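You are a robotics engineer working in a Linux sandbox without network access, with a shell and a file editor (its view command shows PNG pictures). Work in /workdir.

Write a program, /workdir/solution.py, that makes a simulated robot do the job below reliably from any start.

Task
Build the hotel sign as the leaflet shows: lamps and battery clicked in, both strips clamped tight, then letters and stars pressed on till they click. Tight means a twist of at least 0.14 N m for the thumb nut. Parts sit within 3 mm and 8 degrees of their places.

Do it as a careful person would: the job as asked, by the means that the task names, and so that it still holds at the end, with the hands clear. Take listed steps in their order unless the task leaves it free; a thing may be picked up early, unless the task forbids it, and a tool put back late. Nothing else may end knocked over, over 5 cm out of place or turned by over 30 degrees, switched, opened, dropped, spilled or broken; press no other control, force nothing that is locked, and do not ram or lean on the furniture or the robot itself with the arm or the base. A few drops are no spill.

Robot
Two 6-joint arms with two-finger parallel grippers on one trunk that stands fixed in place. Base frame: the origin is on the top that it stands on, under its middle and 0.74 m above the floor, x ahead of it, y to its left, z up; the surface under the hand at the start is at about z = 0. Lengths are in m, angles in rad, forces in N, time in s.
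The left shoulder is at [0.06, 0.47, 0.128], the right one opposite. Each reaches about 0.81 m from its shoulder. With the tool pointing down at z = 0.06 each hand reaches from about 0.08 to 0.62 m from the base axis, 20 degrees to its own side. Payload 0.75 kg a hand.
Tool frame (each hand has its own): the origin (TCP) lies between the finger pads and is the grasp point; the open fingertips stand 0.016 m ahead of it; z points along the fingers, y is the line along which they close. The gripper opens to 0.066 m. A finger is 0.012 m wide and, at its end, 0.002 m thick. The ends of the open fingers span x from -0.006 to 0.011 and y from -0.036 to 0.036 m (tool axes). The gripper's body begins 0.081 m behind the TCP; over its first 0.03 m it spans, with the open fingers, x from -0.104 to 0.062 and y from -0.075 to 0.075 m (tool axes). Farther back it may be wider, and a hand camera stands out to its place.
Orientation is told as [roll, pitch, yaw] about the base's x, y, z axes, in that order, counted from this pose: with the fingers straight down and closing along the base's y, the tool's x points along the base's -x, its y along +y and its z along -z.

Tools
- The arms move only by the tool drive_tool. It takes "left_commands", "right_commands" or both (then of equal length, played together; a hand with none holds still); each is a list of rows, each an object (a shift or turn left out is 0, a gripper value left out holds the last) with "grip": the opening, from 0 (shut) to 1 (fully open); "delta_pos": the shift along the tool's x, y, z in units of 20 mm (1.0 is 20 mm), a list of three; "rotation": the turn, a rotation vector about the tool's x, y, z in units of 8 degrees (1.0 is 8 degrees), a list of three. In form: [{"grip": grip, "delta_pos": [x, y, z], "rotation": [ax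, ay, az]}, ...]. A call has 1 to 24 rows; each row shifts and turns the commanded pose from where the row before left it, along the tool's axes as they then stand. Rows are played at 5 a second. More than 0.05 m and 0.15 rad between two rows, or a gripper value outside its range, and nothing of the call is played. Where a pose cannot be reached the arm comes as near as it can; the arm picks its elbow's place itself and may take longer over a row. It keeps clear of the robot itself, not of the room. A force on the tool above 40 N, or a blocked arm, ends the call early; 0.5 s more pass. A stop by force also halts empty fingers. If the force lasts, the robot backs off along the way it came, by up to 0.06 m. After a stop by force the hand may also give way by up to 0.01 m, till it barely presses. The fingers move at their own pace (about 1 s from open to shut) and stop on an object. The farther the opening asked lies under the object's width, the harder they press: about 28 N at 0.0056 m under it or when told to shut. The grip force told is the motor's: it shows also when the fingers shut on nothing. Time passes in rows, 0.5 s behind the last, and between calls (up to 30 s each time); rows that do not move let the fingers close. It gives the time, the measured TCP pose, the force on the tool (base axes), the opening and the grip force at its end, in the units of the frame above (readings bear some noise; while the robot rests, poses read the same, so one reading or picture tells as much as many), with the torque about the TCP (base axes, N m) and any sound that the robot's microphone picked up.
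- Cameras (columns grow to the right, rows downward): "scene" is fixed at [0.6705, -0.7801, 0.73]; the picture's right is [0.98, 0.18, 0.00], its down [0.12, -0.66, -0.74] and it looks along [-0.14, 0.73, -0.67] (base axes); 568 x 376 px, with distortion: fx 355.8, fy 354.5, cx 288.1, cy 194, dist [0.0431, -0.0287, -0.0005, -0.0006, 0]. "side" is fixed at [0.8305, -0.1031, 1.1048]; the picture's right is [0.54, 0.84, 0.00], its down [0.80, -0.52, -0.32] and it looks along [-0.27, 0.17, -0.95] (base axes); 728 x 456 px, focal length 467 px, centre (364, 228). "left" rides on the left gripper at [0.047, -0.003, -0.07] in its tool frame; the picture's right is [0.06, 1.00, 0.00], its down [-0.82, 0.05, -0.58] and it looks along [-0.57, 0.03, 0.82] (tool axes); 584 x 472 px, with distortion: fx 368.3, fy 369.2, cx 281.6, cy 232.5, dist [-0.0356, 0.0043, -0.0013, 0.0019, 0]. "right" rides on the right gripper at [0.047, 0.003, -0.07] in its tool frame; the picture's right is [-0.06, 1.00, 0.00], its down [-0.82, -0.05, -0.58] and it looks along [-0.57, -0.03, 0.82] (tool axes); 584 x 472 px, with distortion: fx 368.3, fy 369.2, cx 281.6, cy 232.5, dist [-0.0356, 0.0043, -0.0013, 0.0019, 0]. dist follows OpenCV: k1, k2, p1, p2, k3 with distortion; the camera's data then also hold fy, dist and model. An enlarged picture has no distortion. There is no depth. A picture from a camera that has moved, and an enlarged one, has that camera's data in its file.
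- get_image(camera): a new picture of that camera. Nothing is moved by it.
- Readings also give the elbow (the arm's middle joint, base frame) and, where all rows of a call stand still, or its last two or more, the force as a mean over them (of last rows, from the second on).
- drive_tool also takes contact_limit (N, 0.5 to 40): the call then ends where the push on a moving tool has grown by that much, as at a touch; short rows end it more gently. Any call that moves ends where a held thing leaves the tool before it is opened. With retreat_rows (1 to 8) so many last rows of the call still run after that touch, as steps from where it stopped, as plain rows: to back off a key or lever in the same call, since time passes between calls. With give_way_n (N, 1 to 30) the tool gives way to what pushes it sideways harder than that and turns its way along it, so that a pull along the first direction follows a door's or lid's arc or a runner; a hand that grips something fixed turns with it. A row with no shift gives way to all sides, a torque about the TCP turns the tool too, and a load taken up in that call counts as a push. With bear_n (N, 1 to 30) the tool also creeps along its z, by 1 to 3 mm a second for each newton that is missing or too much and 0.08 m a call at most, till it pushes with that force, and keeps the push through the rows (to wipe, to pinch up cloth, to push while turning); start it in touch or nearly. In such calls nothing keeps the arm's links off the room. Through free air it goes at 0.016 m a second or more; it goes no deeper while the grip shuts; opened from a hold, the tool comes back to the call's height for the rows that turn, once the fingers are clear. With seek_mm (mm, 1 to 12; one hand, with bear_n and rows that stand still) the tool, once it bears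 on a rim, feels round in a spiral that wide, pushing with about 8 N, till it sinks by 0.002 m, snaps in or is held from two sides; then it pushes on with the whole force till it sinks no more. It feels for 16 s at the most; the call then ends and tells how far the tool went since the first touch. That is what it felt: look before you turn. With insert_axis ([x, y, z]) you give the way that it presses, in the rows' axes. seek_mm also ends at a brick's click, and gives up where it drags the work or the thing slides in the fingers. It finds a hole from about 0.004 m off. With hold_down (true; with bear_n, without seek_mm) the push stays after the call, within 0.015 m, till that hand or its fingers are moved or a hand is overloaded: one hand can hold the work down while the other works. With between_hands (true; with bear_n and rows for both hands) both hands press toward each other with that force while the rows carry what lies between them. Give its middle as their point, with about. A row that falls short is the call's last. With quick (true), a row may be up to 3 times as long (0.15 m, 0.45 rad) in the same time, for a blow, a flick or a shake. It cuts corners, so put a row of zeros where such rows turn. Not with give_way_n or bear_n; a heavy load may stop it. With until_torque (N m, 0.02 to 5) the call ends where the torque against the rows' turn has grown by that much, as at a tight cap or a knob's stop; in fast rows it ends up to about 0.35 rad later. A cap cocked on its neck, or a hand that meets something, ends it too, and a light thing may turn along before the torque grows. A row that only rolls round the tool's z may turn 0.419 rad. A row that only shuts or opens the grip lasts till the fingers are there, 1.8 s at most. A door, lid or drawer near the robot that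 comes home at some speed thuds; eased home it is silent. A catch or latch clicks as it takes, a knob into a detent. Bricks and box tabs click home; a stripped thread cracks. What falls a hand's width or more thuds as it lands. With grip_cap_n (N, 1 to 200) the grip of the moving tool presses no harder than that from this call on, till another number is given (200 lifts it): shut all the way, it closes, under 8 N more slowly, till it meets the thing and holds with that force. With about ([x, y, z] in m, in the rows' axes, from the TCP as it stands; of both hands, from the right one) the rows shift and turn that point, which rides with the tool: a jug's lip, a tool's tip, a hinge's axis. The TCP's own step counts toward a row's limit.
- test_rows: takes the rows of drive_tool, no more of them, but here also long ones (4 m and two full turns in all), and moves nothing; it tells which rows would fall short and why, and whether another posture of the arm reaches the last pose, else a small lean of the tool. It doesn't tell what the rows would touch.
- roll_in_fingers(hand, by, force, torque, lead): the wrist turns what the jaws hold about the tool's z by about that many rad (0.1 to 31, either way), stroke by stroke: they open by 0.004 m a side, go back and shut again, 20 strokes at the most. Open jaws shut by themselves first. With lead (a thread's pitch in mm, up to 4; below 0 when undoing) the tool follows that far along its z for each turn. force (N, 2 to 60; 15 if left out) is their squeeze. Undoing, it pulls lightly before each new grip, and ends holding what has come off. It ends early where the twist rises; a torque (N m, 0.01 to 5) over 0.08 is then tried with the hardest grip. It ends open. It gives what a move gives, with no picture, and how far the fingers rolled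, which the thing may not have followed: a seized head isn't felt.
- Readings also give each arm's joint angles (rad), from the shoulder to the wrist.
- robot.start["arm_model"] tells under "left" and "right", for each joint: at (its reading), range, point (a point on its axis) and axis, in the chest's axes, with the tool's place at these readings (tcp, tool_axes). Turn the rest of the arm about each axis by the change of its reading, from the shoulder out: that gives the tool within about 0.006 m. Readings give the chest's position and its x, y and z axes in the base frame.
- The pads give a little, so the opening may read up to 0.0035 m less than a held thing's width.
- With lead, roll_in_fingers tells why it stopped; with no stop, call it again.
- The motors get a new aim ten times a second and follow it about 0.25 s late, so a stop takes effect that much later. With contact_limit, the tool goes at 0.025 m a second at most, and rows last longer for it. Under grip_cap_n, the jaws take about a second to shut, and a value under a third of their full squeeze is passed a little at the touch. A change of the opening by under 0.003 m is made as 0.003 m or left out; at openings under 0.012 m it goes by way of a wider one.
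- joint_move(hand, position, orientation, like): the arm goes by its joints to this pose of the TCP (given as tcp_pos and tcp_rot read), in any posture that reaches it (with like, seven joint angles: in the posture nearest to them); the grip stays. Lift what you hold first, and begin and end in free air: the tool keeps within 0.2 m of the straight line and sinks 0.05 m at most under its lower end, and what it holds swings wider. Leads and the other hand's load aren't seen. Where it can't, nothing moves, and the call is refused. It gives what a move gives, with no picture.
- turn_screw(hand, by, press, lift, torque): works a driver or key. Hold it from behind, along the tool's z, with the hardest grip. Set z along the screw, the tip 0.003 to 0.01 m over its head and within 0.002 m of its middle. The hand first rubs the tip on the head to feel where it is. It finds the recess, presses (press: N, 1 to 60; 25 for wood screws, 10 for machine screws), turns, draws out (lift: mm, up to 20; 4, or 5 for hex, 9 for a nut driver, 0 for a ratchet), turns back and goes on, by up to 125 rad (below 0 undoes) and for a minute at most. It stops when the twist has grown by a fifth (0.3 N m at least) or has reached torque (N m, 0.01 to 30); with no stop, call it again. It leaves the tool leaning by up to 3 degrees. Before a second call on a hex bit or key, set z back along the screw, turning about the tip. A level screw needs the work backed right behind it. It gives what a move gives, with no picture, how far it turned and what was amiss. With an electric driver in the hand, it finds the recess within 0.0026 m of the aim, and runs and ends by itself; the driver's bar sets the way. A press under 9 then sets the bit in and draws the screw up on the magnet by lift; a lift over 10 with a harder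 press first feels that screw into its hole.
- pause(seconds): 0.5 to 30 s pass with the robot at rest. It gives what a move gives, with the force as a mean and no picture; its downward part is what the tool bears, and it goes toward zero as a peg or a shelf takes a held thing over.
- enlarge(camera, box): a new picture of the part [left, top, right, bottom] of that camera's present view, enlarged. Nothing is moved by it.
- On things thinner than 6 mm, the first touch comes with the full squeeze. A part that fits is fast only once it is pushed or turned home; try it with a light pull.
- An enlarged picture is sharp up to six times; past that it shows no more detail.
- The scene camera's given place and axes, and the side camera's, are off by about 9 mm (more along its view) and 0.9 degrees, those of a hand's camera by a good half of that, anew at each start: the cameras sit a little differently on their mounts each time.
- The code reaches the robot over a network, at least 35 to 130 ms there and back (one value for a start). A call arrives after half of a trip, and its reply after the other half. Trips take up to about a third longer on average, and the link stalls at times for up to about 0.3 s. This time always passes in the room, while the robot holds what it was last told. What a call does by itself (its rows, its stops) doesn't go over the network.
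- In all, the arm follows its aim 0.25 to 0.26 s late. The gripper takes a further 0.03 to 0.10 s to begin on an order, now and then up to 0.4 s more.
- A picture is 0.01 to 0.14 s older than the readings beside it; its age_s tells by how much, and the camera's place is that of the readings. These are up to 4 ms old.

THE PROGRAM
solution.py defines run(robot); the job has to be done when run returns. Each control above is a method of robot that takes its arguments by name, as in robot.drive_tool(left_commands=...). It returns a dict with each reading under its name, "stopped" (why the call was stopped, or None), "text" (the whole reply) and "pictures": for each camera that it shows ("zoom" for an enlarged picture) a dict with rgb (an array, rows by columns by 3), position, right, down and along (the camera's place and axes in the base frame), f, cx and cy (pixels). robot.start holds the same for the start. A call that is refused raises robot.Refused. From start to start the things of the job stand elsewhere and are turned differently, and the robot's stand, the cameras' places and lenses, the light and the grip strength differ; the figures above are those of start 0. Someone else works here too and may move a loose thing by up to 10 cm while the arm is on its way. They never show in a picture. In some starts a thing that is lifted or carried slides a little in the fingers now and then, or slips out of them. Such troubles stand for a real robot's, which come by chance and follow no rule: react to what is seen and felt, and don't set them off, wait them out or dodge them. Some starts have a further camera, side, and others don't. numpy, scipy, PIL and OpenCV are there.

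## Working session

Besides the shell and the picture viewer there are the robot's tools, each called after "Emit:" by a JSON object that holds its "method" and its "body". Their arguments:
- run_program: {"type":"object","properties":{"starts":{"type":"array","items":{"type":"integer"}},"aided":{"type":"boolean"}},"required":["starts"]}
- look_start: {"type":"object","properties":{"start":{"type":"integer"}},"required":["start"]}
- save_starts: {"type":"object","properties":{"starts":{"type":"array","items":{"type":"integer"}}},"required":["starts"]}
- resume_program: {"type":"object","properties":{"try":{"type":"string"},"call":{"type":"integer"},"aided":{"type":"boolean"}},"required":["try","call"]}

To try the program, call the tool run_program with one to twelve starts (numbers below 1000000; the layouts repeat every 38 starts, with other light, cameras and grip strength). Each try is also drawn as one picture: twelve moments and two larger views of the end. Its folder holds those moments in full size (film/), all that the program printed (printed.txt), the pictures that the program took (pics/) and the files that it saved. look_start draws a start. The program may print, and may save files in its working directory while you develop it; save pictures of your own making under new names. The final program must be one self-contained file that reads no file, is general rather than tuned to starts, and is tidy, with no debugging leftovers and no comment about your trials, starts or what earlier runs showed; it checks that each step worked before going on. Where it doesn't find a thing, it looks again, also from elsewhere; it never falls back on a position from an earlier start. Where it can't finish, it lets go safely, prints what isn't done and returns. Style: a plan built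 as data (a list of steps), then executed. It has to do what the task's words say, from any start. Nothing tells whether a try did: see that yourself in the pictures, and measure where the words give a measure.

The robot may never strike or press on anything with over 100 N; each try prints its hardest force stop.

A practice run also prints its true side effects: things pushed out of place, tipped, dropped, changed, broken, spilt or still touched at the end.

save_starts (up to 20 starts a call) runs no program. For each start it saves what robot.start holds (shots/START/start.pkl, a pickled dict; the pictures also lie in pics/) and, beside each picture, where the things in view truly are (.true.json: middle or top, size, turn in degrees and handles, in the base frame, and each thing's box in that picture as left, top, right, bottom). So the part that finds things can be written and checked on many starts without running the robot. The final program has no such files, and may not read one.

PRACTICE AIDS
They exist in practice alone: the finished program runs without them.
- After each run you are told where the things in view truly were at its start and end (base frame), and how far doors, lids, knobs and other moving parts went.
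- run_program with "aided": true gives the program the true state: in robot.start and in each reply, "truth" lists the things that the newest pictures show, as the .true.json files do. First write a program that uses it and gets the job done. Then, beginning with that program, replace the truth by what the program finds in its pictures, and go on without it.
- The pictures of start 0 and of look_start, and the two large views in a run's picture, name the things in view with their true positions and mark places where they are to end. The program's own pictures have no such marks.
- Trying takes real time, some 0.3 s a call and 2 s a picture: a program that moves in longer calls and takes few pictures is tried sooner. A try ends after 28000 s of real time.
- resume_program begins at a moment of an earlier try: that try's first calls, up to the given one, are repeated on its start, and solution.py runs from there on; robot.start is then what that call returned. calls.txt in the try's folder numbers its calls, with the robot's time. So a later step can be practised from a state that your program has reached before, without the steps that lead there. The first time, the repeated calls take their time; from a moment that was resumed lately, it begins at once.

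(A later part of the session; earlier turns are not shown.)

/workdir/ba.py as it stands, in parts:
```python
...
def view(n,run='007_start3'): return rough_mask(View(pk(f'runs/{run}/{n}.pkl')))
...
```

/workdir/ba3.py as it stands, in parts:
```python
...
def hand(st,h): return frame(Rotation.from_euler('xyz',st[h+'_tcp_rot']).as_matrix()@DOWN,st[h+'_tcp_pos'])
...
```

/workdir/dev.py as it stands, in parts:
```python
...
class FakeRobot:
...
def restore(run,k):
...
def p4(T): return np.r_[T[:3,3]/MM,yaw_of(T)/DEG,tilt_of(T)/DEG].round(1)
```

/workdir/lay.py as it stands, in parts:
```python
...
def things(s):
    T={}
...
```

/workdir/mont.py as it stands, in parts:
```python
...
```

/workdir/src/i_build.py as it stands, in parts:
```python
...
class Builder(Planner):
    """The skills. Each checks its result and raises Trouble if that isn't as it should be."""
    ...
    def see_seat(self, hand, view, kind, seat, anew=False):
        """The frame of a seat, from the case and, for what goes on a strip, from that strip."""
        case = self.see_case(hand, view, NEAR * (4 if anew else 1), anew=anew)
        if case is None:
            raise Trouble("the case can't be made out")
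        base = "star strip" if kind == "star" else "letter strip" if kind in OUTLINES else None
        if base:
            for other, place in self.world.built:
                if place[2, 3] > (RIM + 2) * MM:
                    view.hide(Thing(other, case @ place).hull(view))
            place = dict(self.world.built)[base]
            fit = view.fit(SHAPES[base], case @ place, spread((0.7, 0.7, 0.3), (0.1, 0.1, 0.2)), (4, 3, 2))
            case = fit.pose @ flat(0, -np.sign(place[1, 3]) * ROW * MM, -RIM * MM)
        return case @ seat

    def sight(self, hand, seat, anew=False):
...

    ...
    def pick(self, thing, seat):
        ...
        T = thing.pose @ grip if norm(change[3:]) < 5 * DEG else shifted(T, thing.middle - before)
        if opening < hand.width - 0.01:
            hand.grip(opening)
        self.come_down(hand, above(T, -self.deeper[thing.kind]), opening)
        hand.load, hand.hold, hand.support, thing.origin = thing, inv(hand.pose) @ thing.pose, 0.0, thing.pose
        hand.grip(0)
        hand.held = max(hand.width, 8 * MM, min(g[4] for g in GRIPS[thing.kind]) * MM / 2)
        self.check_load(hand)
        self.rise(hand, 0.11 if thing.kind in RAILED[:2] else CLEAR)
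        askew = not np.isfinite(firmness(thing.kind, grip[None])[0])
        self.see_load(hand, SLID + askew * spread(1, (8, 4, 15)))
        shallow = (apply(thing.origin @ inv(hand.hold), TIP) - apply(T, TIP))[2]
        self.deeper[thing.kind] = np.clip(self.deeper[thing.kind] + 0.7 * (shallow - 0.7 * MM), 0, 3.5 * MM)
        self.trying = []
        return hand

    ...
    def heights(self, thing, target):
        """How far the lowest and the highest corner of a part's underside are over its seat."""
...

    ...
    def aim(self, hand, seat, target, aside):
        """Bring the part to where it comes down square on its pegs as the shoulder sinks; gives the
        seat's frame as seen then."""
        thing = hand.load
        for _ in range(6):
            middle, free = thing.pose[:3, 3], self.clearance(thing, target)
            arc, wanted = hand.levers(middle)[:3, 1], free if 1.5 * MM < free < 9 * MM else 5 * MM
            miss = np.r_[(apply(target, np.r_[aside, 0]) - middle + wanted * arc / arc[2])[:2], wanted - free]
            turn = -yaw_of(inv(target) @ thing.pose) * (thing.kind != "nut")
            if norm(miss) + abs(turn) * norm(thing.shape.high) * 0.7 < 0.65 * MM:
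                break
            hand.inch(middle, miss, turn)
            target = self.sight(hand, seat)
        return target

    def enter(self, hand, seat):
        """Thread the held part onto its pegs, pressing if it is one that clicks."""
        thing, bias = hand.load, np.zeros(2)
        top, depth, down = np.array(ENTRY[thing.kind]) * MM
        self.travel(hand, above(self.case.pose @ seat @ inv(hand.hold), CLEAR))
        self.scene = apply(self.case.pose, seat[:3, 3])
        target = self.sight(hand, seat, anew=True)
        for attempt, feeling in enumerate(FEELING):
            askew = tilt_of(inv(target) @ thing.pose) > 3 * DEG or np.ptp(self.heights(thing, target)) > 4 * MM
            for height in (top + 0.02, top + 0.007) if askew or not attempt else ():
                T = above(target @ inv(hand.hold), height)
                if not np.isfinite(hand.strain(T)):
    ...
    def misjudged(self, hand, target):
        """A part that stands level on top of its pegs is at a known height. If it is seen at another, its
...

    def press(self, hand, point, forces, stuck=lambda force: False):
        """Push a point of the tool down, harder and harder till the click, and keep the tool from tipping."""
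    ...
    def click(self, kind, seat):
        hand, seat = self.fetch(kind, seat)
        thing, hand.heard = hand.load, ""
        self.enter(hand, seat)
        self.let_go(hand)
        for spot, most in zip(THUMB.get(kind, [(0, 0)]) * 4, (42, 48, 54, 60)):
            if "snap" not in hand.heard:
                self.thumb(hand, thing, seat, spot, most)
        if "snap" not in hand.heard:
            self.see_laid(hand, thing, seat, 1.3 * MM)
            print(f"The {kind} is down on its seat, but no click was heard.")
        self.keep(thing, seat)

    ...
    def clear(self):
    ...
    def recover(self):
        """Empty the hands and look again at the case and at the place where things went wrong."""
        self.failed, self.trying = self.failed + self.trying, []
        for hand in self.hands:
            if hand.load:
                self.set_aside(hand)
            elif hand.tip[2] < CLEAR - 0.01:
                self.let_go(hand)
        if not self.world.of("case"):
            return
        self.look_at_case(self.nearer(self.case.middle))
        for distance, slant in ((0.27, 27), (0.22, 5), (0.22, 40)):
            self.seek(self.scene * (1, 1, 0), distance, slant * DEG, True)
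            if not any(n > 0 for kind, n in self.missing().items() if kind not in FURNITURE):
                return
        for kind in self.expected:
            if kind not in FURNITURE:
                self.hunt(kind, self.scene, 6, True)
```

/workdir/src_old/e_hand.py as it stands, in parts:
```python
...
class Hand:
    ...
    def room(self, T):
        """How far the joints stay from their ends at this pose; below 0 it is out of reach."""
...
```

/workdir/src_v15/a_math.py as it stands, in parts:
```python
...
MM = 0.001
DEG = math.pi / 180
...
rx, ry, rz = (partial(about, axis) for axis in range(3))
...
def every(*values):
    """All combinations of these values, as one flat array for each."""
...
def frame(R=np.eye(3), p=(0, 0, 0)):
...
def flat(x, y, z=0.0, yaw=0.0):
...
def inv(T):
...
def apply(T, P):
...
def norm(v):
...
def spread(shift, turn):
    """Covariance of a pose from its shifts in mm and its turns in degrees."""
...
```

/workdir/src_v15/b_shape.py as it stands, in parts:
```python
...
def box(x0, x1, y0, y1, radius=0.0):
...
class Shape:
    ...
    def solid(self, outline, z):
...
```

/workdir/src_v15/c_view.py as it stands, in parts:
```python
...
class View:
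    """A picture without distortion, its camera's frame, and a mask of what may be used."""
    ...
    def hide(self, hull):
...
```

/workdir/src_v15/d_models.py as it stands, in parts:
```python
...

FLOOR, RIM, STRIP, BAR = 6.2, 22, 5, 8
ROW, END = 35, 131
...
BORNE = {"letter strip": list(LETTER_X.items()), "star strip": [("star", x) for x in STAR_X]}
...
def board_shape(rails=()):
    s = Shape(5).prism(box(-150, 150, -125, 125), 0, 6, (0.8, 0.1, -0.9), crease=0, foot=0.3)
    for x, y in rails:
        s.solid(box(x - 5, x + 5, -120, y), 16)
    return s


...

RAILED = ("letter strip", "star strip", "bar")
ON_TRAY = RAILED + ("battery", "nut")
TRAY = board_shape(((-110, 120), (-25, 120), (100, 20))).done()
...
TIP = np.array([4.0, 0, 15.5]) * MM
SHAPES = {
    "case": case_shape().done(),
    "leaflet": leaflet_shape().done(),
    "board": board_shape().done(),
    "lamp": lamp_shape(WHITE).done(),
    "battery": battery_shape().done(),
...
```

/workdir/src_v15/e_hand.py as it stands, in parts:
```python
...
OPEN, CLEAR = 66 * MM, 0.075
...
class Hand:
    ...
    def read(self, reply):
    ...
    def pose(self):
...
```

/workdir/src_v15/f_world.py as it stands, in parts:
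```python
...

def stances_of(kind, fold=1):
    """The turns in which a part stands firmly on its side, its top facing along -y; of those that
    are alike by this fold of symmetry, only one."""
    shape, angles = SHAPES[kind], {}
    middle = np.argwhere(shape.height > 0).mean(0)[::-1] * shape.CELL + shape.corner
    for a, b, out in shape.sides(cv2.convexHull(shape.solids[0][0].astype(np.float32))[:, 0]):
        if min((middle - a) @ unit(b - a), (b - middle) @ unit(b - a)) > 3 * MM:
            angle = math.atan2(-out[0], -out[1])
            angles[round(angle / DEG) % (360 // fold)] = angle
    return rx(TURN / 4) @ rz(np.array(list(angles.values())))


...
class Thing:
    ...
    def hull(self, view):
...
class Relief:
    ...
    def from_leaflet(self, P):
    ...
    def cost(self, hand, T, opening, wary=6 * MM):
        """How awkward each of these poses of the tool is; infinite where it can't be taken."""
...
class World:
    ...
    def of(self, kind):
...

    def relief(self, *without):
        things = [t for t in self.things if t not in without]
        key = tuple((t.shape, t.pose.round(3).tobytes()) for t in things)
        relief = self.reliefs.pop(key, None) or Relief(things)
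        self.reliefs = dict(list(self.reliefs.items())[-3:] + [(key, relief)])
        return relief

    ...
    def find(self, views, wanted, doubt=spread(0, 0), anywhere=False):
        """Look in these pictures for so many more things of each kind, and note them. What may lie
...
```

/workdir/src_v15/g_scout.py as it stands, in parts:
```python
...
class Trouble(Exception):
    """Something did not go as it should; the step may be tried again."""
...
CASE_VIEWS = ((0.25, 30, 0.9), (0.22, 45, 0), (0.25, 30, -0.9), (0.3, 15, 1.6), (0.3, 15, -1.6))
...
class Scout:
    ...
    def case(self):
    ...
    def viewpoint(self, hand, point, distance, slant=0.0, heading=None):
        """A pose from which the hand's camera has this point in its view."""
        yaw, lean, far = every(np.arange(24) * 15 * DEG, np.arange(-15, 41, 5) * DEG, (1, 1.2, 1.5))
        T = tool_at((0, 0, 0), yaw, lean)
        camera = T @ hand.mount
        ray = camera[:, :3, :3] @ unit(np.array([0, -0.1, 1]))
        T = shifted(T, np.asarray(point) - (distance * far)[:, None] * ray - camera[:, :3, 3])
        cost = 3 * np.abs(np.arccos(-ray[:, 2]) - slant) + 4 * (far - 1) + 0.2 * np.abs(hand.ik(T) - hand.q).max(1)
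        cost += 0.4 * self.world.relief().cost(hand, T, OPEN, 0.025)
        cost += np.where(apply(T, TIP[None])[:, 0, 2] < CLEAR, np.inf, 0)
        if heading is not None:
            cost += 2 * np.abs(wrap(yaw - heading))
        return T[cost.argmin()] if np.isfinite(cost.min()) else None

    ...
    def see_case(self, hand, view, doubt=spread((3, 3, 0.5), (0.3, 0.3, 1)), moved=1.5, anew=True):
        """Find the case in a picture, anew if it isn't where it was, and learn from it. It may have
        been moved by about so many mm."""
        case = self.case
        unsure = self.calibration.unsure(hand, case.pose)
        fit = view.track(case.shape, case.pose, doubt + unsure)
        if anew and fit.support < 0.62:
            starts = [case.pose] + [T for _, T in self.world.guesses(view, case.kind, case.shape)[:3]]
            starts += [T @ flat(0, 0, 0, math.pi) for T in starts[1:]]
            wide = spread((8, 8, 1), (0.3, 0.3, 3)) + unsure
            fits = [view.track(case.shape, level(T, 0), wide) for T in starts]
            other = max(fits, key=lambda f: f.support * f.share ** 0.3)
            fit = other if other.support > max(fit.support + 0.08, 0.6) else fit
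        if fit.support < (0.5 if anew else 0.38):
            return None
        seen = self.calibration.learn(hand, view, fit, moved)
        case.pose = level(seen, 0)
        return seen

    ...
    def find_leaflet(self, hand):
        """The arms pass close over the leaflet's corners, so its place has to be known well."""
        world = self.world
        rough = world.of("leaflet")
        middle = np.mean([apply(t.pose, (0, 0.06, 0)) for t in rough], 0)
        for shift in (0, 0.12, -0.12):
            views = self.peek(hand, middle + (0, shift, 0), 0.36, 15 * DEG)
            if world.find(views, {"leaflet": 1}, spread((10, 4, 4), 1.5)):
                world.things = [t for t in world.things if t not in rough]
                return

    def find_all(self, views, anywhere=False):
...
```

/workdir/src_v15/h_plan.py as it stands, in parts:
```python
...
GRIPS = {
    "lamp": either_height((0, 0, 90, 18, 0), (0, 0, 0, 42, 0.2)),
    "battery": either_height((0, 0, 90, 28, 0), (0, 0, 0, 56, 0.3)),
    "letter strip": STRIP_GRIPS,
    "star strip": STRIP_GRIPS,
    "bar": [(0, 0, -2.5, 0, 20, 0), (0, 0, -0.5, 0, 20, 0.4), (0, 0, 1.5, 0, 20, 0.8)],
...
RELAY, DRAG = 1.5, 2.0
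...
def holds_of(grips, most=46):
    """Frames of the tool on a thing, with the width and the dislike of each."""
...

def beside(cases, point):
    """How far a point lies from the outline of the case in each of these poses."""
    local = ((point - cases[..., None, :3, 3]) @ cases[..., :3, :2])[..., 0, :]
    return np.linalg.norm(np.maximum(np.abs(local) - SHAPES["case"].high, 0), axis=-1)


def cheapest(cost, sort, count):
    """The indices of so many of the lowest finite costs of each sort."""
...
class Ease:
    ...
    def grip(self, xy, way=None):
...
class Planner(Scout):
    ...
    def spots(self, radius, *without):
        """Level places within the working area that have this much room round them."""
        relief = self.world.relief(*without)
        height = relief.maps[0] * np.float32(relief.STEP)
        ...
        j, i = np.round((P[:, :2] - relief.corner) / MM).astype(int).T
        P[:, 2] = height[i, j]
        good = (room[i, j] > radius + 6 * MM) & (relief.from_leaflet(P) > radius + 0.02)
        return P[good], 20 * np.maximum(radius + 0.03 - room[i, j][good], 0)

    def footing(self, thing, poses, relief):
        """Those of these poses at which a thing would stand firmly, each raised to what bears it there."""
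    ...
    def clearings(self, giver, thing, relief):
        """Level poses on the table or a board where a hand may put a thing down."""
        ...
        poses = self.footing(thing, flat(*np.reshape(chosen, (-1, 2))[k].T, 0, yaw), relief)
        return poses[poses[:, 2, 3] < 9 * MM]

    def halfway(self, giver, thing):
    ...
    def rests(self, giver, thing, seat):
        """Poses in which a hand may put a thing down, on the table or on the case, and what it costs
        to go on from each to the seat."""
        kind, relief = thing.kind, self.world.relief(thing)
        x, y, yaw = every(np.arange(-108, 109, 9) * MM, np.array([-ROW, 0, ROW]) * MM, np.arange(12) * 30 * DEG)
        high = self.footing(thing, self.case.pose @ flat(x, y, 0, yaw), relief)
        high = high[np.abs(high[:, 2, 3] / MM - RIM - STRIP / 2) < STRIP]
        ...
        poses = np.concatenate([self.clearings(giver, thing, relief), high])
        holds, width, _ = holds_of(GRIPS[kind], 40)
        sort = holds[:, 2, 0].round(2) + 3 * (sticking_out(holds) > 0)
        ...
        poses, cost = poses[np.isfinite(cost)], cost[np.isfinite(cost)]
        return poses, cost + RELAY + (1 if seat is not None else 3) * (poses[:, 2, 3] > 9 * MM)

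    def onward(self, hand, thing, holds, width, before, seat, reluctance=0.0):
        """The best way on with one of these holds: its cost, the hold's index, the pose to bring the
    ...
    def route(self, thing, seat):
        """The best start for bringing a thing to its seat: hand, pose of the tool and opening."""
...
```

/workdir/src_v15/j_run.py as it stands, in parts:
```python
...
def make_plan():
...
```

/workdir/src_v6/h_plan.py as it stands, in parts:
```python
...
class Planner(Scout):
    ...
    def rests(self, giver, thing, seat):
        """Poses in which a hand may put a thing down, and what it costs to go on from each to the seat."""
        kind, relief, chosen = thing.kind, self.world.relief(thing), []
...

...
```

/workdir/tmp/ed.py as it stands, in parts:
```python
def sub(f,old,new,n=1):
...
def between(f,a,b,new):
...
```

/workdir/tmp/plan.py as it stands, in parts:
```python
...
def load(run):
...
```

View /workdir/tmp/o.png

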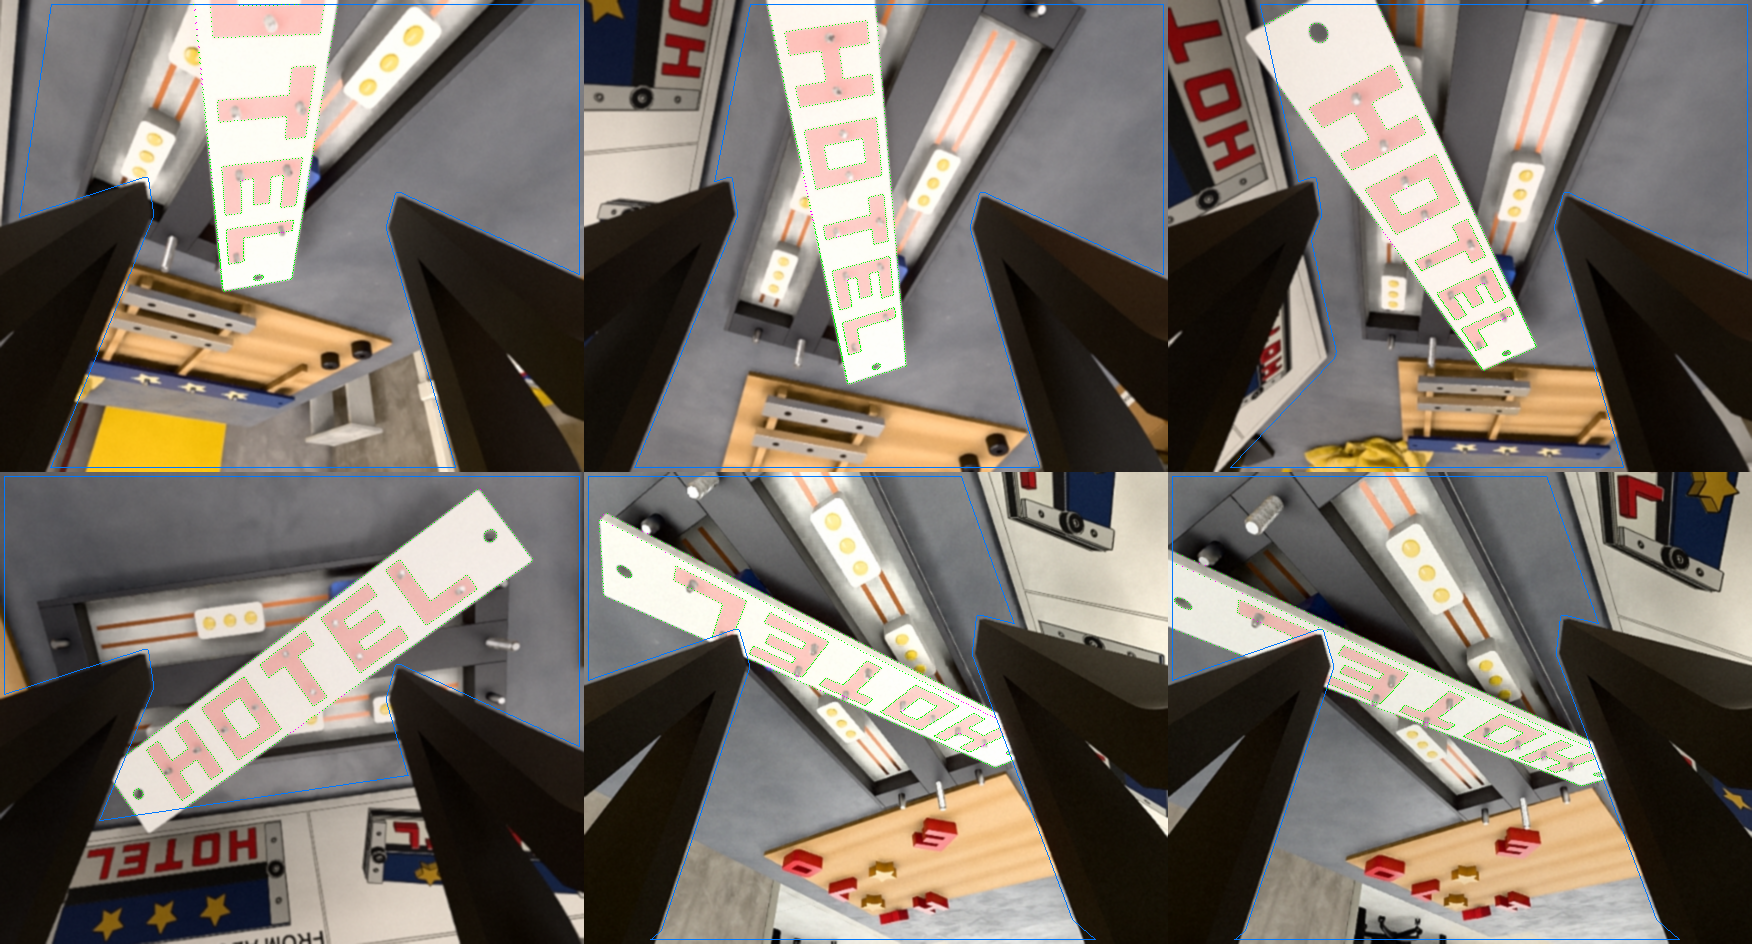

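```bash
cd /workdir && export PYTHONPATH=$PYTHONPATH:.:tmp && cat tmp/ed.py mk.sh && cat > tmp/e54.py <<'E'
from ed import *
# viewpoints of last resort
sub('src/g_scout.py','''        yaw, lean, far = every(np.arange(24) * 15 * DEG, np.arange(-15, 41, 5) * DEG, (1, 1.2, 1.5))
''','''        yaw, lean, far = every(np.arange(24) * 15 * DEG, np.arange(-30, 41, 5) * DEG, (1, 1.2, 1.5, 1.9))
''')
sub('src/g_scout.py','''        cost += 0.4 * self.world.relief().cost(hand, T, OPEN, 0.025)
''','''        cost += 0.4 * self.world.relief().cost(hand, T, OPEN, 0.025) + 3 * (lean < -16 * DEG)
''')
sub('src/g_scout.py','''        case = self.case
        unsure = self.calibration.unsure(hand, case.pose)
''','''        case = self.case
        for thing in self.world.things:
            if thing.kind in STRIPS and thing is not hand.load and beside(case.pose, thing.middle) < 0.05:
                view.hide(thing.hull(view))
        unsure = self.calibration.unsure(hand, case.pose)
''')
sub('src/g_scout.py','''        world = self.world
        if not world.find([View(self.robot''','''        world = self.world
        world.things.clear()
        if not world.find([View(self.robot''')
sub('src/i_build.py','''        if not self.world.of("case"):
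            return
''','''        if not self.ease:
            return
''')
sub('src/i_build.py','''                        return
        raise Trouble("the case can't be made out")
''','''                        return
                    self.find_all([view], True)
        raise Trouble("the case can't be made out")
''')
# beside moves to the world
old='''def beside(cases, point):
    """How far a point lies from the outline of the case in each of these poses."""
    local = ((point - cases[..., None, :3, 3]) @ cases[..., :3, :2])[..., 0, :]
    return np.linalg.norm(np.maximum(np.abs(local) - SHAPES["case"].high, 0), axis=-1)


'''
sub('src/h_plan.py',old,'')
sub('src/f_world.py','def stances_of(',old+'def stances_of(')
sub('src/d_models.py','''RAILED = ("letter strip", "star strip", "bar")
''','''STRIPS = tuple(BORNE)
RAILED = STRIPS + ("bar",)
''')
import glob
for f in glob.glob('src/*.py'):
    s=open(f).read(); open(f,'w').write(s.replace('RAILED[:2]','STRIPS'))
# strips: light press, no sideways bias
sub('src/i_build.py','''            target = self.sight(hand, seat)
            if self.heights(thing, target)[1] < down:
                return
            bias = self.misjudged(hand, target)
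''','''            target = self.sight(hand, seat)
            if thing.kind in STRIPS and down <= self.heights(thing, target)[1] < top - 0.5 * MM:
                self.press(hand, TIP, (13,))
                target = self.sight(hand, seat)
            if self.heights(thing, target)[1] < down:
                return
            bias = self.misjudged(hand, target) * (thing.kind not in STRIPS)
''')
# working area, rails
sub('src/f_world.py','''    def relief(self, *without):
''','''    def within(self, P):
        """Whether points lie in the working area, which ends with the boards. Other things may lie beyond."""
        middles = [t.pose[1, 3] for t in self.of("board")] + [-0.25, 0.25]
        return (P[..., 0] > 0.24) & (P[..., 1] > min(middles) - 0.08) & (P[..., 1] < max(middles) + 0.12)

    def relief(self, *without):
''')
sub('src/h_plan.py','''        good = (room[i, j] > radius + 6 * MM) & (relief.from_leaflet(P) > radius + 0.02)
''','''        good = (room[i, j] > radius + 6 * MM) & (relief.from_leaflet(P) > radius + 0.02) & self.world.within(P)
''')
sub('src/h_plan.py','''        return poses[poses[:, 2, 3] < 9 * MM]
''','''        return poses[(poses[:, 2, 3] < 9 * MM) & self.world.within(apply(poses, thing.shape.point[::9])).all(1)]

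    def shelves(self, thing, relief):
        """Poses in which a thing may be put down higher up: a strip on its rails, anything on the case."""
        x, y, yaw = every(np.arange(-108, 109, 9) * MM, np.array([-ROW, 0, ROW]) * MM, np.arange(12) * 30 * DEG)
        poses = self.footing(thing, self.case.pose @ flat(x, y, 0, yaw), relief)
        poses = poses[np.abs(poses[:, 2, 3] / MM - RIM - STRIP / 2) < STRIP]
        poses = poses[np.argsort(sum(ease.grip(poses[:, :3, 3]) for ease in self.ease.values()))[:90]]
        for board in self.world.of("board"):
            if board.shape is TRAY and thing.kind in STRIPS:
                y, yaw = every(np.arange(-85, 0, 10) * MM, (0, math.pi))
                railed = self.footing(thing, board.pose @ flat(0, y, 0, yaw), relief)
                poses = np.concatenate([poses, railed[railed[:, 2, 3] < (RAIL + 2) * MM]])
        return poses
''')
between('src/h_plan.py','''        x, y, yaw = every(np.arange(-108, 109, 9) * MM, np.array([-ROW, 0, ROW]) * MM, np.arange(12) * 30 * DEG)
        high =''','''        holds, width, _ = holds_of(GRIPS[kind], 40)''','''        poses = np.concatenate([self.clearings(giver, thing, relief), self.shelves(thing, relief)])
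''')
sub('src/h_plan.py','''        """Poses in which a hand may put a thing down, on the table or on the case, and what it costs
        to go on from each to the seat."""''','''        """Poses in which a hand may put a thing down, and what it costs to go on from each to the seat."""''')
sub('src/h_plan.py','''        return poses, cost + RELAY + (1 if seat is not None else 3) * (poses[:, 2, 3] > 9 * MM)
''','''        dislikes = (2, 0, 6) if kind in STRIPS else (0, 0, 1 if seat is not None else 3)
        return poses, cost + RELAY + np.take(dislikes, np.digitize(poses[:, 2, 3] / MM, (9, RAIL + 2)))
''')
sub('src/d_models.py','FLOOR, RIM, STRIP, BAR = 6.2, 22, 5, 8','FLOOR, RIM, STRIP, BAR, RAIL = 6.2, 22, 5, 8, 16')
sub('src/d_models.py','s.solid(box(x - 5, x + 5, -120, y), 16)','s.solid(box(x - 5, x + 5, -120, y), RAIL)')
E
cp -r src src_v16 && python3 tmp/e54.py && diff -r src_v16 src | grep -v '^---' | head -220
```

```text
def sub(f,old,new,n=1):
    f='/workdir/src/'+f if '/' not in f else f
    s=open(f).read(); assert s.count(old)>=1,(f,old); open(f,'w').write(s.replace(old,new) if n==0 else s.replace(old,new,n))
def between(f,a,b,new):
    f='/workdir/src/'+f if '/' not in f else f
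    s=open(f).read(); i=s.index(a); j=s.index(b,i) if b else len(s); open(f,'w').write(s[:i]+new+s[j:])
#!/bin/bash
cd /workdir; cat src/[a-m]_*.py exp/dbg.py "$@" > solution.py; python3 -m py_compile solution.py
diff -r src_v16/d_models.py src/d_models.py
4c4
< FLOOR, RIM, STRIP, BAR = 6.2, 22, 5, 8
> FLOOR, RIM, STRIP, BAR, RAIL = 6.2, 22, 5, 8, 16
116c116
<         s.solid(box(x - 5, x + 5, -120, y), 16)
>         s.solid(box(x - 5, x + 5, -120, y), RAIL)
144c144,145
< RAILED = ("letter strip", "star strip", "bar")
> STRIPS = tuple(BORNE)
> RAILED = STRIPS + ("bar",)
diff -r src_v16/f_world.py src/f_world.py
29a30,35
> def beside(cases, point):
>     """How far a point lies from the outline of the case in each of these poses."""
>     local = ((point - cases[..., None, :3, 3]) @ cases[..., :3, :2])[..., 0, :]
>     return np.linalg.norm(np.maximum(np.abs(local) - SHAPES["case"].high, 0), axis=-1)
> 
> 
147a154,158
>     def within(self, P):
>         """Whether points lie in the working area, which ends with the boards. Other things may lie beyond."""
>         middles = [t.pose[1, 3] for t in self.of("board")] + [-0.25, 0.25]
>         return (P[..., 0] > 0.24) & (P[..., 1] > min(middles) - 0.08) & (P[..., 1] < max(middles) + 0.12)
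> 
179c190
<         if kind in FURNITURE or not 0.25 * (not tilted) <= fit.support < (0.75 if kind in RAILED[:2] else 0.9):
>         if kind in FURNITURE or not 0.25 * (not tilted) <= fit.support < (0.75 if kind in STRIPS else 0.9):
diff -r src_v16/g_scout.py src/g_scout.py
82c82
<         yaw, lean, far = every(np.arange(24) * 15 * DEG, np.arange(-15, 41, 5) * DEG, (1, 1.2, 1.5))
>         yaw, lean, far = every(np.arange(24) * 15 * DEG, np.arange(-30, 41, 5) * DEG, (1, 1.2, 1.5, 1.9))
88c88
<         cost += 0.4 * self.world.relief().cost(hand, T, OPEN, 0.025)
>         cost += 0.4 * self.world.relief().cost(hand, T, OPEN, 0.025) + 3 * (lean < -16 * DEG)
106a107,109
>         for thing in self.world.things:
>             if thing.kind in STRIPS and thing is not hand.load and beside(case.pose, thing.middle) < 0.05:
>                 view.hide(thing.hull(view))
157c160
<         world.find(views, self.missing(*RAILED[:2]), spread((3, 3, 8), 0), anywhere)
>         world.find(views, self.missing(*STRIPS), spread((3, 3, 8), 0), anywhere)
194a198
>         world.things.clear()
diff -r src_v16/h_plan.py src/h_plan.py
102,107d101
< def beside(cases, point):
<     """How far a point lies from the outline of the case in each of these poses."""
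<     local = ((point - cases[..., None, :3, 3]) @ cases[..., :3, :2])[..., 0, :]
<     return np.linalg.norm(np.maximum(np.abs(local) - SHAPES["case"].high, 0), axis=-1)
< 
< 
226c220
<         good = (room[i, j] > radius + 6 * MM) & (relief.from_leaflet(P) > radius + 0.02)
>         good = (room[i, j] > radius + 6 * MM) & (relief.from_leaflet(P) > radius + 0.02) & self.world.within(P)
249c243,256
<         return poses[poses[:, 2, 3] < 9 * MM]
>         return poses[(poses[:, 2, 3] < 9 * MM) & self.world.within(apply(poses, thing.shape.point[::9])).all(1)]
> 
>     def shelves(self, thing, relief):
>         """Poses in which a thing may be put down higher up: a strip on its rails, anything on the case."""
>         x, y, yaw = every(np.arange(-108, 109, 9) * MM, np.array([-ROW, 0, ROW]) * MM, np.arange(12) * 30 * DEG)
>         poses = self.footing(thing, self.case.pose @ flat(x, y, 0, yaw), relief)
>         poses = poses[np.abs(poses[:, 2, 3] / MM - RIM - STRIP / 2) < STRIP]
>         poses = poses[np.argsort(sum(ease.grip(poses[:, :3, 3]) for ease in self.ease.values()))[:90]]
>         for board in self.world.of("board"):
>             if board.shape is TRAY and thing.kind in STRIPS:
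>                 y, yaw = every(np.arange(-85, 0, 10) * MM, (0, math.pi))
>                 railed = self.footing(thing, board.pose @ flat(0, y, 0, yaw), relief)
>                 poses = np.concatenate([poses, railed[railed[:, 2, 3] < (RAIL + 2) * MM]])
>         return poses
270,271c277
<         """Poses in which a hand may put a thing down, on the table or on the case, and what it costs
<         to go on from each to the seat."""
>         """Poses in which a hand may put a thing down, and what it costs to go on from each to the seat."""
273,277c279
<         x, y, yaw = every(np.arange(-108, 109, 9) * MM, np.array([-ROW, 0, ROW]) * MM, np.arange(12) * 30 * DEG)
<         high = self.footing(thing, self.case.pose @ flat(x, y, 0, yaw), relief)
<         high = high[np.abs(high[:, 2, 3] / MM - RIM - STRIP / 2) < STRIP]
<         high = high[np.argsort(sum(ease.grip(high[:, :3, 3]) for ease in self.ease.values()))[:90]]
<         poses = np.concatenate([self.clearings(giver, thing, relief), high])
>         poses = np.concatenate([self.clearings(giver, thing, relief), self.shelves(thing, relief)])
287c289,290
<         return poses, cost + RELAY + (1 if seat is not None else 3) * (poses[:, 2, 3] > 9 * MM)
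>         dislikes = (2, 0, 6) if kind in STRIPS else (0, 0, 1 if seat is not None else 3)
>         return poses, cost + RELAY + np.take(dislikes, np.digitize(poses[:, 2, 3] / MM, (9, RAIL + 2)))
350c353
<                   if kind in RAILED[:2] for x in (-95, -45, 0, 45, 95)]
>                   if kind in STRIPS for x in (-95, -45, 0, 45, 95)]
372c375
<             point, passing = (cases @ seat[:, 3])[..., :2], relay + 5 * (kind in RAILED[:2]) + (kind == "bar")
>             point, passing = (cases @ seat[:, 3])[..., :2], relay + 5 * (kind in STRIPS) + (kind == "bar")
diff -r src_v16/i_build.py src/i_build.py
133c133
<         self.rise(hand, 0.11 if thing.kind in RAILED[:2] else CLEAR)
>         self.rise(hand, 0.11 if thing.kind in STRIPS else CLEAR)
253a254,256
>             if thing.kind in STRIPS and down <= self.heights(thing, target)[1] < top - 0.5 * MM:
>                 self.press(hand, TIP, (13,))
>                 target = self.sight(hand, seat)
256c259
<             bias = self.misjudged(hand, target)
>             bias = self.misjudged(hand, target) * (thing.kind not in STRIPS)
463a467
>                     self.find_all([view], True)
499c503
<         if not self.world.of("case"):
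>         if not self.ease:
```

```bash
cd /workdir && export PYTHONPATH=$PYTHONPATH:.:tmp && cat > tmp/e55.py <<'E'
from ed import *
sub('i_build.py','''        thing, hand.heard = hand.load, ""
        self.enter''','''        thing = hand.load
        self.enter''')
sub('i_build.py','''        thing, bias = hand.load, np.zeros(2)
''','''        thing, bias, hand.heard = hand.load, np.zeros(2), ""
''')
E
python3 tmp/e55.py; python3 -c "
import json;d=json.load(open('shots/53/pics/000_scene.true.json'));print(str(d)[:900])"; cat tmp/plan.py | head -40
```

```text
{'time_s': 0.0, 'things': [{'name': 'light box case', 'centre': [0.544, -0.182, 0.024], 'size': [0.284, 0.122, 0.047], 'yaw': 8.0, 'tilt': 0, 'foot_top_z': [0.0, 0.047], 'box': [222, 193, 341, 248]}, {'name': 'letter strip', 'centre': [0.53, -0.443, 0.022], 'size': [0.282, 0.05, 0.012], 'yaw': 180.0, 'tilt': 0, 'foot_top_z': [0.016, 0.028], 'box': [165, 252, 282, 309]}, {'name': 'star strip', 'centre': [0.53, -0.525, 0.022], 'size': [0.282, 0.05, 0.012], 'yaw': 180.0, 'tilt': 0, 'foot_top_z': [0.016, 0.028], 'box': [141, 274, 263, 337]}, {'name': 'clamp bar', 'centre': [0.46, -0.379, 0.02], 'size': [0.02, 0.116, 0.008], 'yaw': 90.0, 'tilt': 0, 'foot_top_z': [0.016, 0.024], 'box': [190, 241, 235, 263]}, {'name': 'clamp bar', 'centre': [0.46, -0.327, 0.02], 'size': [0.02, 0.116, 0.008], 'yaw': 90.0, 'tilt': 0, 'foot_top_z': [0.016, 0.024], 'box': [202, 229, 246, 250]}, {'name': 'lamp modul
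from dev import *
import resource
def load(run):
    n=int(run.split('start')[1])%38; b=Builder(FakeRobot(n)); d=pk(f'runs/{run}/world.pkl')
    for k,T,tr in d['things']:
        b.world.things.append(Thing(k,T))
        if tr: b.world.things[-1].shape=TRAY
    b.calibration.state[:]=d['state']; b.survey=lambda:None; b.look_round(); return b
def p3(T): return np.round(np.r_[T[:2,3]*1000,yaw_of(T)/DEG]).astype(int).tolist()
def lean(T): return round(math.acos(np.clip(-T[2,2],-1,1))/DEG*(1 if T[2,0]>=0 else -1))
def dry(b,trail):
    out=[]
    def drag(hand,hold,width,path):
        b.case.pose=path[-1]; out.append(f'-{hand.name[0]} w{width*1000:.0f} x{apply(hold,TIP)[0]*1000:.0f} l{lean(hold)} n{len(path)}-> {p3(b.case.pose)}')
    b.drag=drag
    for st in make_plan()[1:-1]:
        t=time.process_time()
        if st.skill is Builder.bring:
            out.append(f'\n  BRING {p3(b.case.pose)}'); trail.append(b.case.pose); b.bring(*st.arguments); out.append('(%.0fs)\n   '%(time.process_time()-t))
        elif st.skill is Builder.tighten:
            c=[b.spindle(h,b.case.pose@st.arguments[1],b.world.relief()) for h in b.hands]; k=int(np.argmin([x[1] for x in c])); out.append('spin %s%d/%.1f;'%('lr'[k],len(c[k][0]),c[k][1]))
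        else:
            kind,seat=st.arguments
            if not b.world.of(kind): out.append(f'no {kind};'); continue
            th=min(b.world.of(kind),key=lambda t:min(e.grip(t.middle) for e in b.ease.values())); msg=kind.replace(' strip','S')
            for _ in range(4):
                hand,T,op=b.route(th,b.case.pose@seat)
                if not hand: msg+=' NOWAY'; break
                hold=inv(th.pose)@T
                c,_,pose,turn=b.onward(hand,th,hold[None],np.array([min(holds_of(GRIPS[kind])[1],key=lambda x:abs(x+0.012-op))]),np.zeros(1),b.case.pose@seat,1.0)
                msg+=f' {hand.name[0]}{lean(T)}'
                if pose is None: msg+=' STUCK'; break
                if turn is not None: msg+='=%.1f'%c+('/e%.2f'%hand.ik(pose@hold)[2] if hand.ik(pose@hold)[2]<0.45 else ''); break
                th.pose=level(pose,b.world.floor(kind,pose)); msg+=">"+("c" if pose[2,3]>0.015 else "")
            b.keep(th,seat); out.append(msg+(' (%.0fs)'%(time.process_time()-t) if time.process_time()-t>8 else '')+';')
    trail.append(b.case.pose)
    return ' '.join(out)
def sketch(b):
    im=np.full((330,520,3),255,np.uint8)
    f=lambda P:np.round(np.c_[(0.65-P[:,1])*400,(0.82-P[:,0])*400]).astype(np.int32)
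```

```bash
cd /workdir && export PYTHONPATH=$PYTHONPATH:.:tmp && cat > tmp/u5.py <<'E'
from dev import *
rng=np.random.default_rng(0)
worst=[]
for n in range(38):
    b=Builder(FakeRobot(n)); w=b.world
    tr=json.load(open(f'shots/{n}/pics/000_scene.true.json'))['things']
    c=[t for t in tr if 'case' in t['name']]
    if not c: print(n,'no case truth'); continue
    w.find([View(b.robot.start['pictures']['scene'])],{'leaflet':1},spread((12,8,8),2))
    w.things.append(Thing('case',flat(*c[0]['centre'][:2],0,c[0]['yaw']*DEG)))
    out=[]
    for hand in b.hands:
        heading = math.atan2(*(b.case.pose[:3, 3] - hand.shoulder)[1::-1]); row=[]
        for distance, slant, turn in CASE_VIEWS:
            T=b.viewpoint(hand,b.case.pose[:3,3],distance,slant*DEG,heading+turn*hand.side)
            if T is None: row.append('-'); continue
            d=(T@hand.mount)[:3,3]-b.case.pose[:3,3]; row.append('%d/%d'%(norm(d)*100,math.acos(d[2]/norm(d))/DEG))
        out.append(' '.join(row))
    print(n,len(w.of('leaflet')),' | '.join(out))
E
timeout 560 python3 -u tmp/u5.py
```

```text
0 1 25/44 22/44 25/44 30/10 30/10 | 30/44 33/44 30/44 30/44 30/44
1 1 25/44 22/44 25/44 30/10 30/10 | 25/39 22/44 25/39 30/10 30/10
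2 1 25/44 22/44 25/44 30/10 30/10 | 29/44 26/44 30/44 30/11 29/11
3 1 25/44 22/44 25/44 30/10 30/10 | 25/29 22/39 25/29 30/14 30/14
4 1 25/43 22/43 25/43 30/11 30/11 | 24/39 21/44 24/44 29/10 29/10
5 1 24/44 21/44 24/44 29/10 29/10 | 37/44 32/44 29/44 35/44 35/44
6 1 24/44 21/44 25/44 29/10 29/10 | 30/44 26/44 30/44 30/11 30/11
7 1 30/44 26/44 30/44 30/44 30/44 | 24/44 26/44 24/44 29/10 29/10
8 1 25/44 22/44 25/44 30/10 30/10 | 24/44 26/44 24/44 29/10 29/10
9 1 24/44 26/44 24/44 29/44 29/44 | 25/44 22/44 25/44 30/10 30/10
10 1 37/44 32/44 37/44 35/44 35/44 | 24/39 21/44 24/34 29/10 29/10
11 0 25/44 22/44 24/44 29/10 29/10 | 24/44 22/44 25/44 30/10 30/10
12 1 37/44 32/44 37/44 35/44 35/44 | 25/39 22/44 25/44 30/10 30/10
13 1 24/44 21/44 24/44 29/10 29/10 | 25/44 22/44 25/44 30/10 30/10
14 1 25/44 26/44 25/44 30/10 30/10 | 24/29 22/44 24/29 30/10 30/10
15 1 25/59 26/59 25/59 30/54 45/44 | 25/39 22/44 25/29 30/10 30/10
16 1 25/44 22/44 25/44 30/10 30/10 | 24/34 21/44 24/34 29/10 29/10
17 1 25/44 22/44 25/44 30/10 30/10 | 24/39 21/44 24/39 29/10 29/10
18 1 25/44 22/44 25/44 30/10 30/10 | 30/43 33/43 30/43 30/11 30/11
19 1 25/44 26/44 25/44 30/10 30/10 | 25/44 22/39 25/44 29/10 29/10
20 1 25/44 22/44 25/44 30/10 30/10 | 29/44 32/44 29/44 29/10 29/44
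21 1 30/44 26/44 30/44 30/44 30/44 | 25/29 22/39 25/29 30/10 30/10
22 1 37/44 41/44 37/44 36/44 36/44 | 25/29 22/44 25/29 30/10 30/10
23 1 30/44 26/44 25/44 30/44 30/44 | 24/39 22/44 25/39 30/10 30/10
24 1 47/44 26/59 47/44 45/44 45/44 | 25/34 22/44 25/29 30/10 30/10
25 1 24/39 22/44 24/39 29/10 29/10 | 25/39 22/44 25/29 30/10 30/10
26 1 25/44 26/44 25/44 30/11 30/44 | 25/39 22/44 25/34 30/11 30/11
27 1 24/40 22/44 24/40 29/10 29/10 | 29/44 26/44 29/44 29/44 29/44
28 1 30/44 33/44 30/44 36/44 30/44 | 24/33 21/43 24/28 29/11 29/11
29 1 25/44 22/44 25/44 30/10 30/10 | 24/44 21/44 24/39 30/10 29/10
30 1 47/44 41/44 47/44 45/44 45/44 | 25/34 22/44 25/34 30/10 30/10
31 1 30/59 26/59 47/44 45/44 45/44 | 25/34 22/44 25/34 30/10 30/10
32 1 24/39 21/44 24/39 29/10 29/10 | 24/44 26/44 24/44 29/10 29/10
33 1 30/44 33/44 30/44 30/44 30/44 | 25/44 26/44 25/44 30/10 30/10
34 1 30/44 33/44 30/44 30/44 30/44 | 25/39 22/44 25/34 30/11 30/11
35 1 24/44 21/44 24/44 29/10 29/10 | 24/39 21/44 24/39 30/10 30/10
36 1 37/44 32/44 37/44 35/44 36/44 | 25/29 22/44 25/29 30/10 30/10
37 1 25/34 22/44 25/34 30/10 30/10 | 25/39 22/44 25/39 30/10 30/10
```

```bash
cd /workdir && export PYTHONPATH=$PYTHONPATH:.:tmp && cat > tmp/u6.py <<'E'
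from dev import *
for run,k in (('035_start49',8),('035_start42',8),('035_start44',9),('035_start46',8),('035_start47',9),('035_start48',8),('035_start50',9)):
    b=restore(run,k); st=make_plan()[k]; kind,seat=st.arguments; th=b.world.of(kind)[0]
    t=time.time()
    hand,T,op=b.route(th,b.case.pose@seat); hold=inv(th.pose)@T
    c,_,pose,turn=b.onward(hand,th,hold[None],np.array([0.05]),np.zeros(1),b.case.pose@seat,1.0)
    print(run,hand.name,p4(th.pose),'->',round(c,1),p4(pose),turn is not None)
    c,_,pose,turn=b.onward(hand,th,hold[None],np.array([0.05]),np.zeros(1),None)
    print('   aside',round(c,1),p4(pose))
    c,_,pose,turn=b.onward(hand,th,(frame(rx(9*DEG))@hold)[None],np.array([0.05]),np.zeros(1),b.case.pose@seat,1.0)
    print('   rolled',round(c,1),pose is not None and p4(pose),round(time.time()-t,1))
E
timeout 560 python3 -u tmp/u6.py
```

```text
035_start49 right [ 532.2 -288.8   16.6 -179.7    0.2] -> 0.4 [388.4  48.8  22.  -93.1   0. ] True
   aside 1.7 [ 532.4 -305.6   19.9 -179.7    0.3]
   rolled 3.6 [ 532.4 -305.6   19.9 -179.7    0.3] 0.5
035_start42 right [ 530.5 -334.9   16.7 -179.1    0.4] -> 3.8 [ 529.  -331.9   19.5    0.9    0.8] False
   aside 1.5 [ 529.3 -351.9   19.6 -179.1    0.8]
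   rolled 8.3 [ 529.3 -351.9   19.5 -179.1    0.8] 0.7
035_start44 right [ 528.1 -422.1   17.8  179.4    0.5] -> 0.2 [399.4 -12.5  22.   95.9   0. ] True
   aside 1.6 [ 526.6 -365.4   19.5   -0.4    0.5]
   rolled 3.3 [ 526.2 -415.4   19.6  179.6    0.5] 0.3
035_start46 right [ 526.1 -341.2   15.6 -179.6    0.8] -> 0.2 [405.9 -51.1  22.  -89.6   0. ] True
   aside 1.6 [ 526.3 -337.7   18.9 -179.7    1.1]
   rolled 3.2 [ 526.3 -337.7   18.8 -179.7    1.1] 0.4
035_start47 right [ 529.  -422.5   17.1 -179.9    0.5] -> 0.2 [386.9  -4.1  22.   98.9   0. ] True
   aside 3.5 [ 300.  -257.5    3.2   80.     0. ]
   rolled 6.0 [ 300.  -257.5    8.3   80.    12. ] 0.3
035_start48 right [ 533.  -439.9   16.  -179.8    0.3] -> 0.0 [ 360.1 -101.9   22.   -76.6    0. ] True
   aside 7.5 [ 349.6  -58.1   25.  -136.6    0. ]
   rolled 9.0 [ 355.9  -84.4   25.  -166.6    0. ] 0.4
035_start50 right [ 529.8 -475.1   15.3 -179.8    0.4] -> 0.0 [352.4 -53.4  22.   89.6   0. ] True
   aside 1.5 [ 530.2 -467.5   20.  -179.8    0. ]
   rolled 2.9 [ 530.2 -467.5   19.9 -179.8    0. ] 0.3
```

```bash
cd /workdir && export PYTHONPATH=$PYTHONPATH:.:tmp && awk '/STEP 8/{f=1} /STEP 10/{f=0} f' runs/035_start42/log.txt | grep -E "route|onward|TROUBLE|KEPT" | cut -c1-200; cat > tmp/u7.py <<'E'
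from dev import *
for run,k in (('035_start47',9),('035_start48',8),('035_start42',8)):
    b=restore(run,k); st=make_plan()[k]; kind,seat=st.arguments; th=b.world.of(kind)[0]
    print(run,[(t.kind,p4(t.pose).tolist(),t.shape is TRAY) for t in b.world.things if t.kind in ('board',)+RAILED])
    print([p4(T).tolist() for T in b.shelves(th,b.world.relief(th)) if T[2,3]<0.019])
E
python3 -u tmp/u7.py
```

```text
  route letter strip [ 530 -335   17 -179    0] ('right', 'lean', 0, 'open', 65, 'tip', [0, 0, -3], 'elbow 1.18')
  route letter strip [ 532 -344   17 -180    0] ('right', 'lean', 0, 'open', 65, 'tip', [0, 0, -3], 'elbow 1.18')
  onward 3.8 ([300, -420, 4, 80, 0], 'REST', 'lean', 0, 'elbow 2.26') tip [ 0.3  0.  -3.8] firm [0.]
  route letter strip [ 302 -418    0   80    0] ('right', 'lean', 28, 'open', 65, 'tip', [2, 0, 2], 'elbow 2.34')
  route letter strip [ 299 -416   14   77    4] ('right', 'lean', 24, 'open', 65, 'tip', [2, 0, -1], 'elbow 2.35')
  onward 1.1 ([446, -23, 22, 101, 0], 'SEAT', 'lean', 28, 'elbow 0.94') tip [ 1.6  0.1 -2.3] firm [0.]
  KEPT letter strip [  0.  -35.4  22.   -0.2   0. ] v103
  route star strip [ 532 -417   17 -179    0] ('right', 'lean', 15, 'open', 65, 'tip', [1, 0, -2], 'elbow 0.93')
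  route star strip [ 534 -427   16 -179    0] ('right', 'lean', 15, 'open', 65, 'tip', [1, 0, -2], 'elbow 0.92')
  onward 0.3 ([379, -35, 22, 101, 0], 'SEAT', 'lean', 16, 'elbow 1.14') tip [ 2.2  0.1 -3.2] firm [0.]
  KEPT star strip [-0.3 35.  22.  -0.1  0. ] v118
035_start47 [('board', [529.2, -330.2, 1.2, 0.2, 0.3], True), ('board', [522.1, 296.5, -0.3, -0.2, 0.3], False), ('star strip', [529.0, -422.5, 17.1, -179.9, 0.5], False), ('bar', [458.6, -274.9, 17.2, 90.2, 0.4], False), ('bar', [458.0, -220.9, 13.8, 90.8, 11.3], False)]
[]
035_start48 [('board', [533.6, -430.8, 1.3, 0.1, 0.2], True), ('board', [538.4, 191.0, 0.8, -0.3, 0.4], False), ('letter strip', [533.0, -439.9, 16.0, -179.8, 0.3], False), ('star strip', [533.5, -521.3, 16.2, -179.9, 0.4], False), ('bar', [460.7, -324.1, 17.1, 90.1, 0.1], False), ('bar', [462.6, -377.5, 16.5, 90.1, 0.1], False)]
[]
035_start42 [('board', [528.9, -326.9, 0.2, 0.9, 0.8], True), ('board', [533.5, 291.8, -0.3, -1.1, 0.1], False), ('star strip', [532.0, -417.0, 16.9, -179.0, 0.0], False), ('letter strip', [530.5, -334.9, 16.7, -179.1, 0.4], False), ('bar', [456.8, -219.6, 17.1, 91.0, 10.7], False), ('bar', [450.6, -262.7, 17.4, 84.8, 0.2], False)]
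[[529.5, -361.9, 16.6, 0.9, 0.8], [529.5, -361.9, 16.6, -179.1, 0.8], [529.3, -351.9, 16.6, 0.9, 0.8], [529.3, -351.9, 16.6, -179.1, 0.8], [529.1, -341.9, 16.5, 0.9, 0.8], [529.1, -341.9, 16.5, -179.1, 0.8], [529.0, -331.9, 16.5, 0.9, 0.8], [529.0, -331.9, 16.5, -179.1, 0.8]]
```

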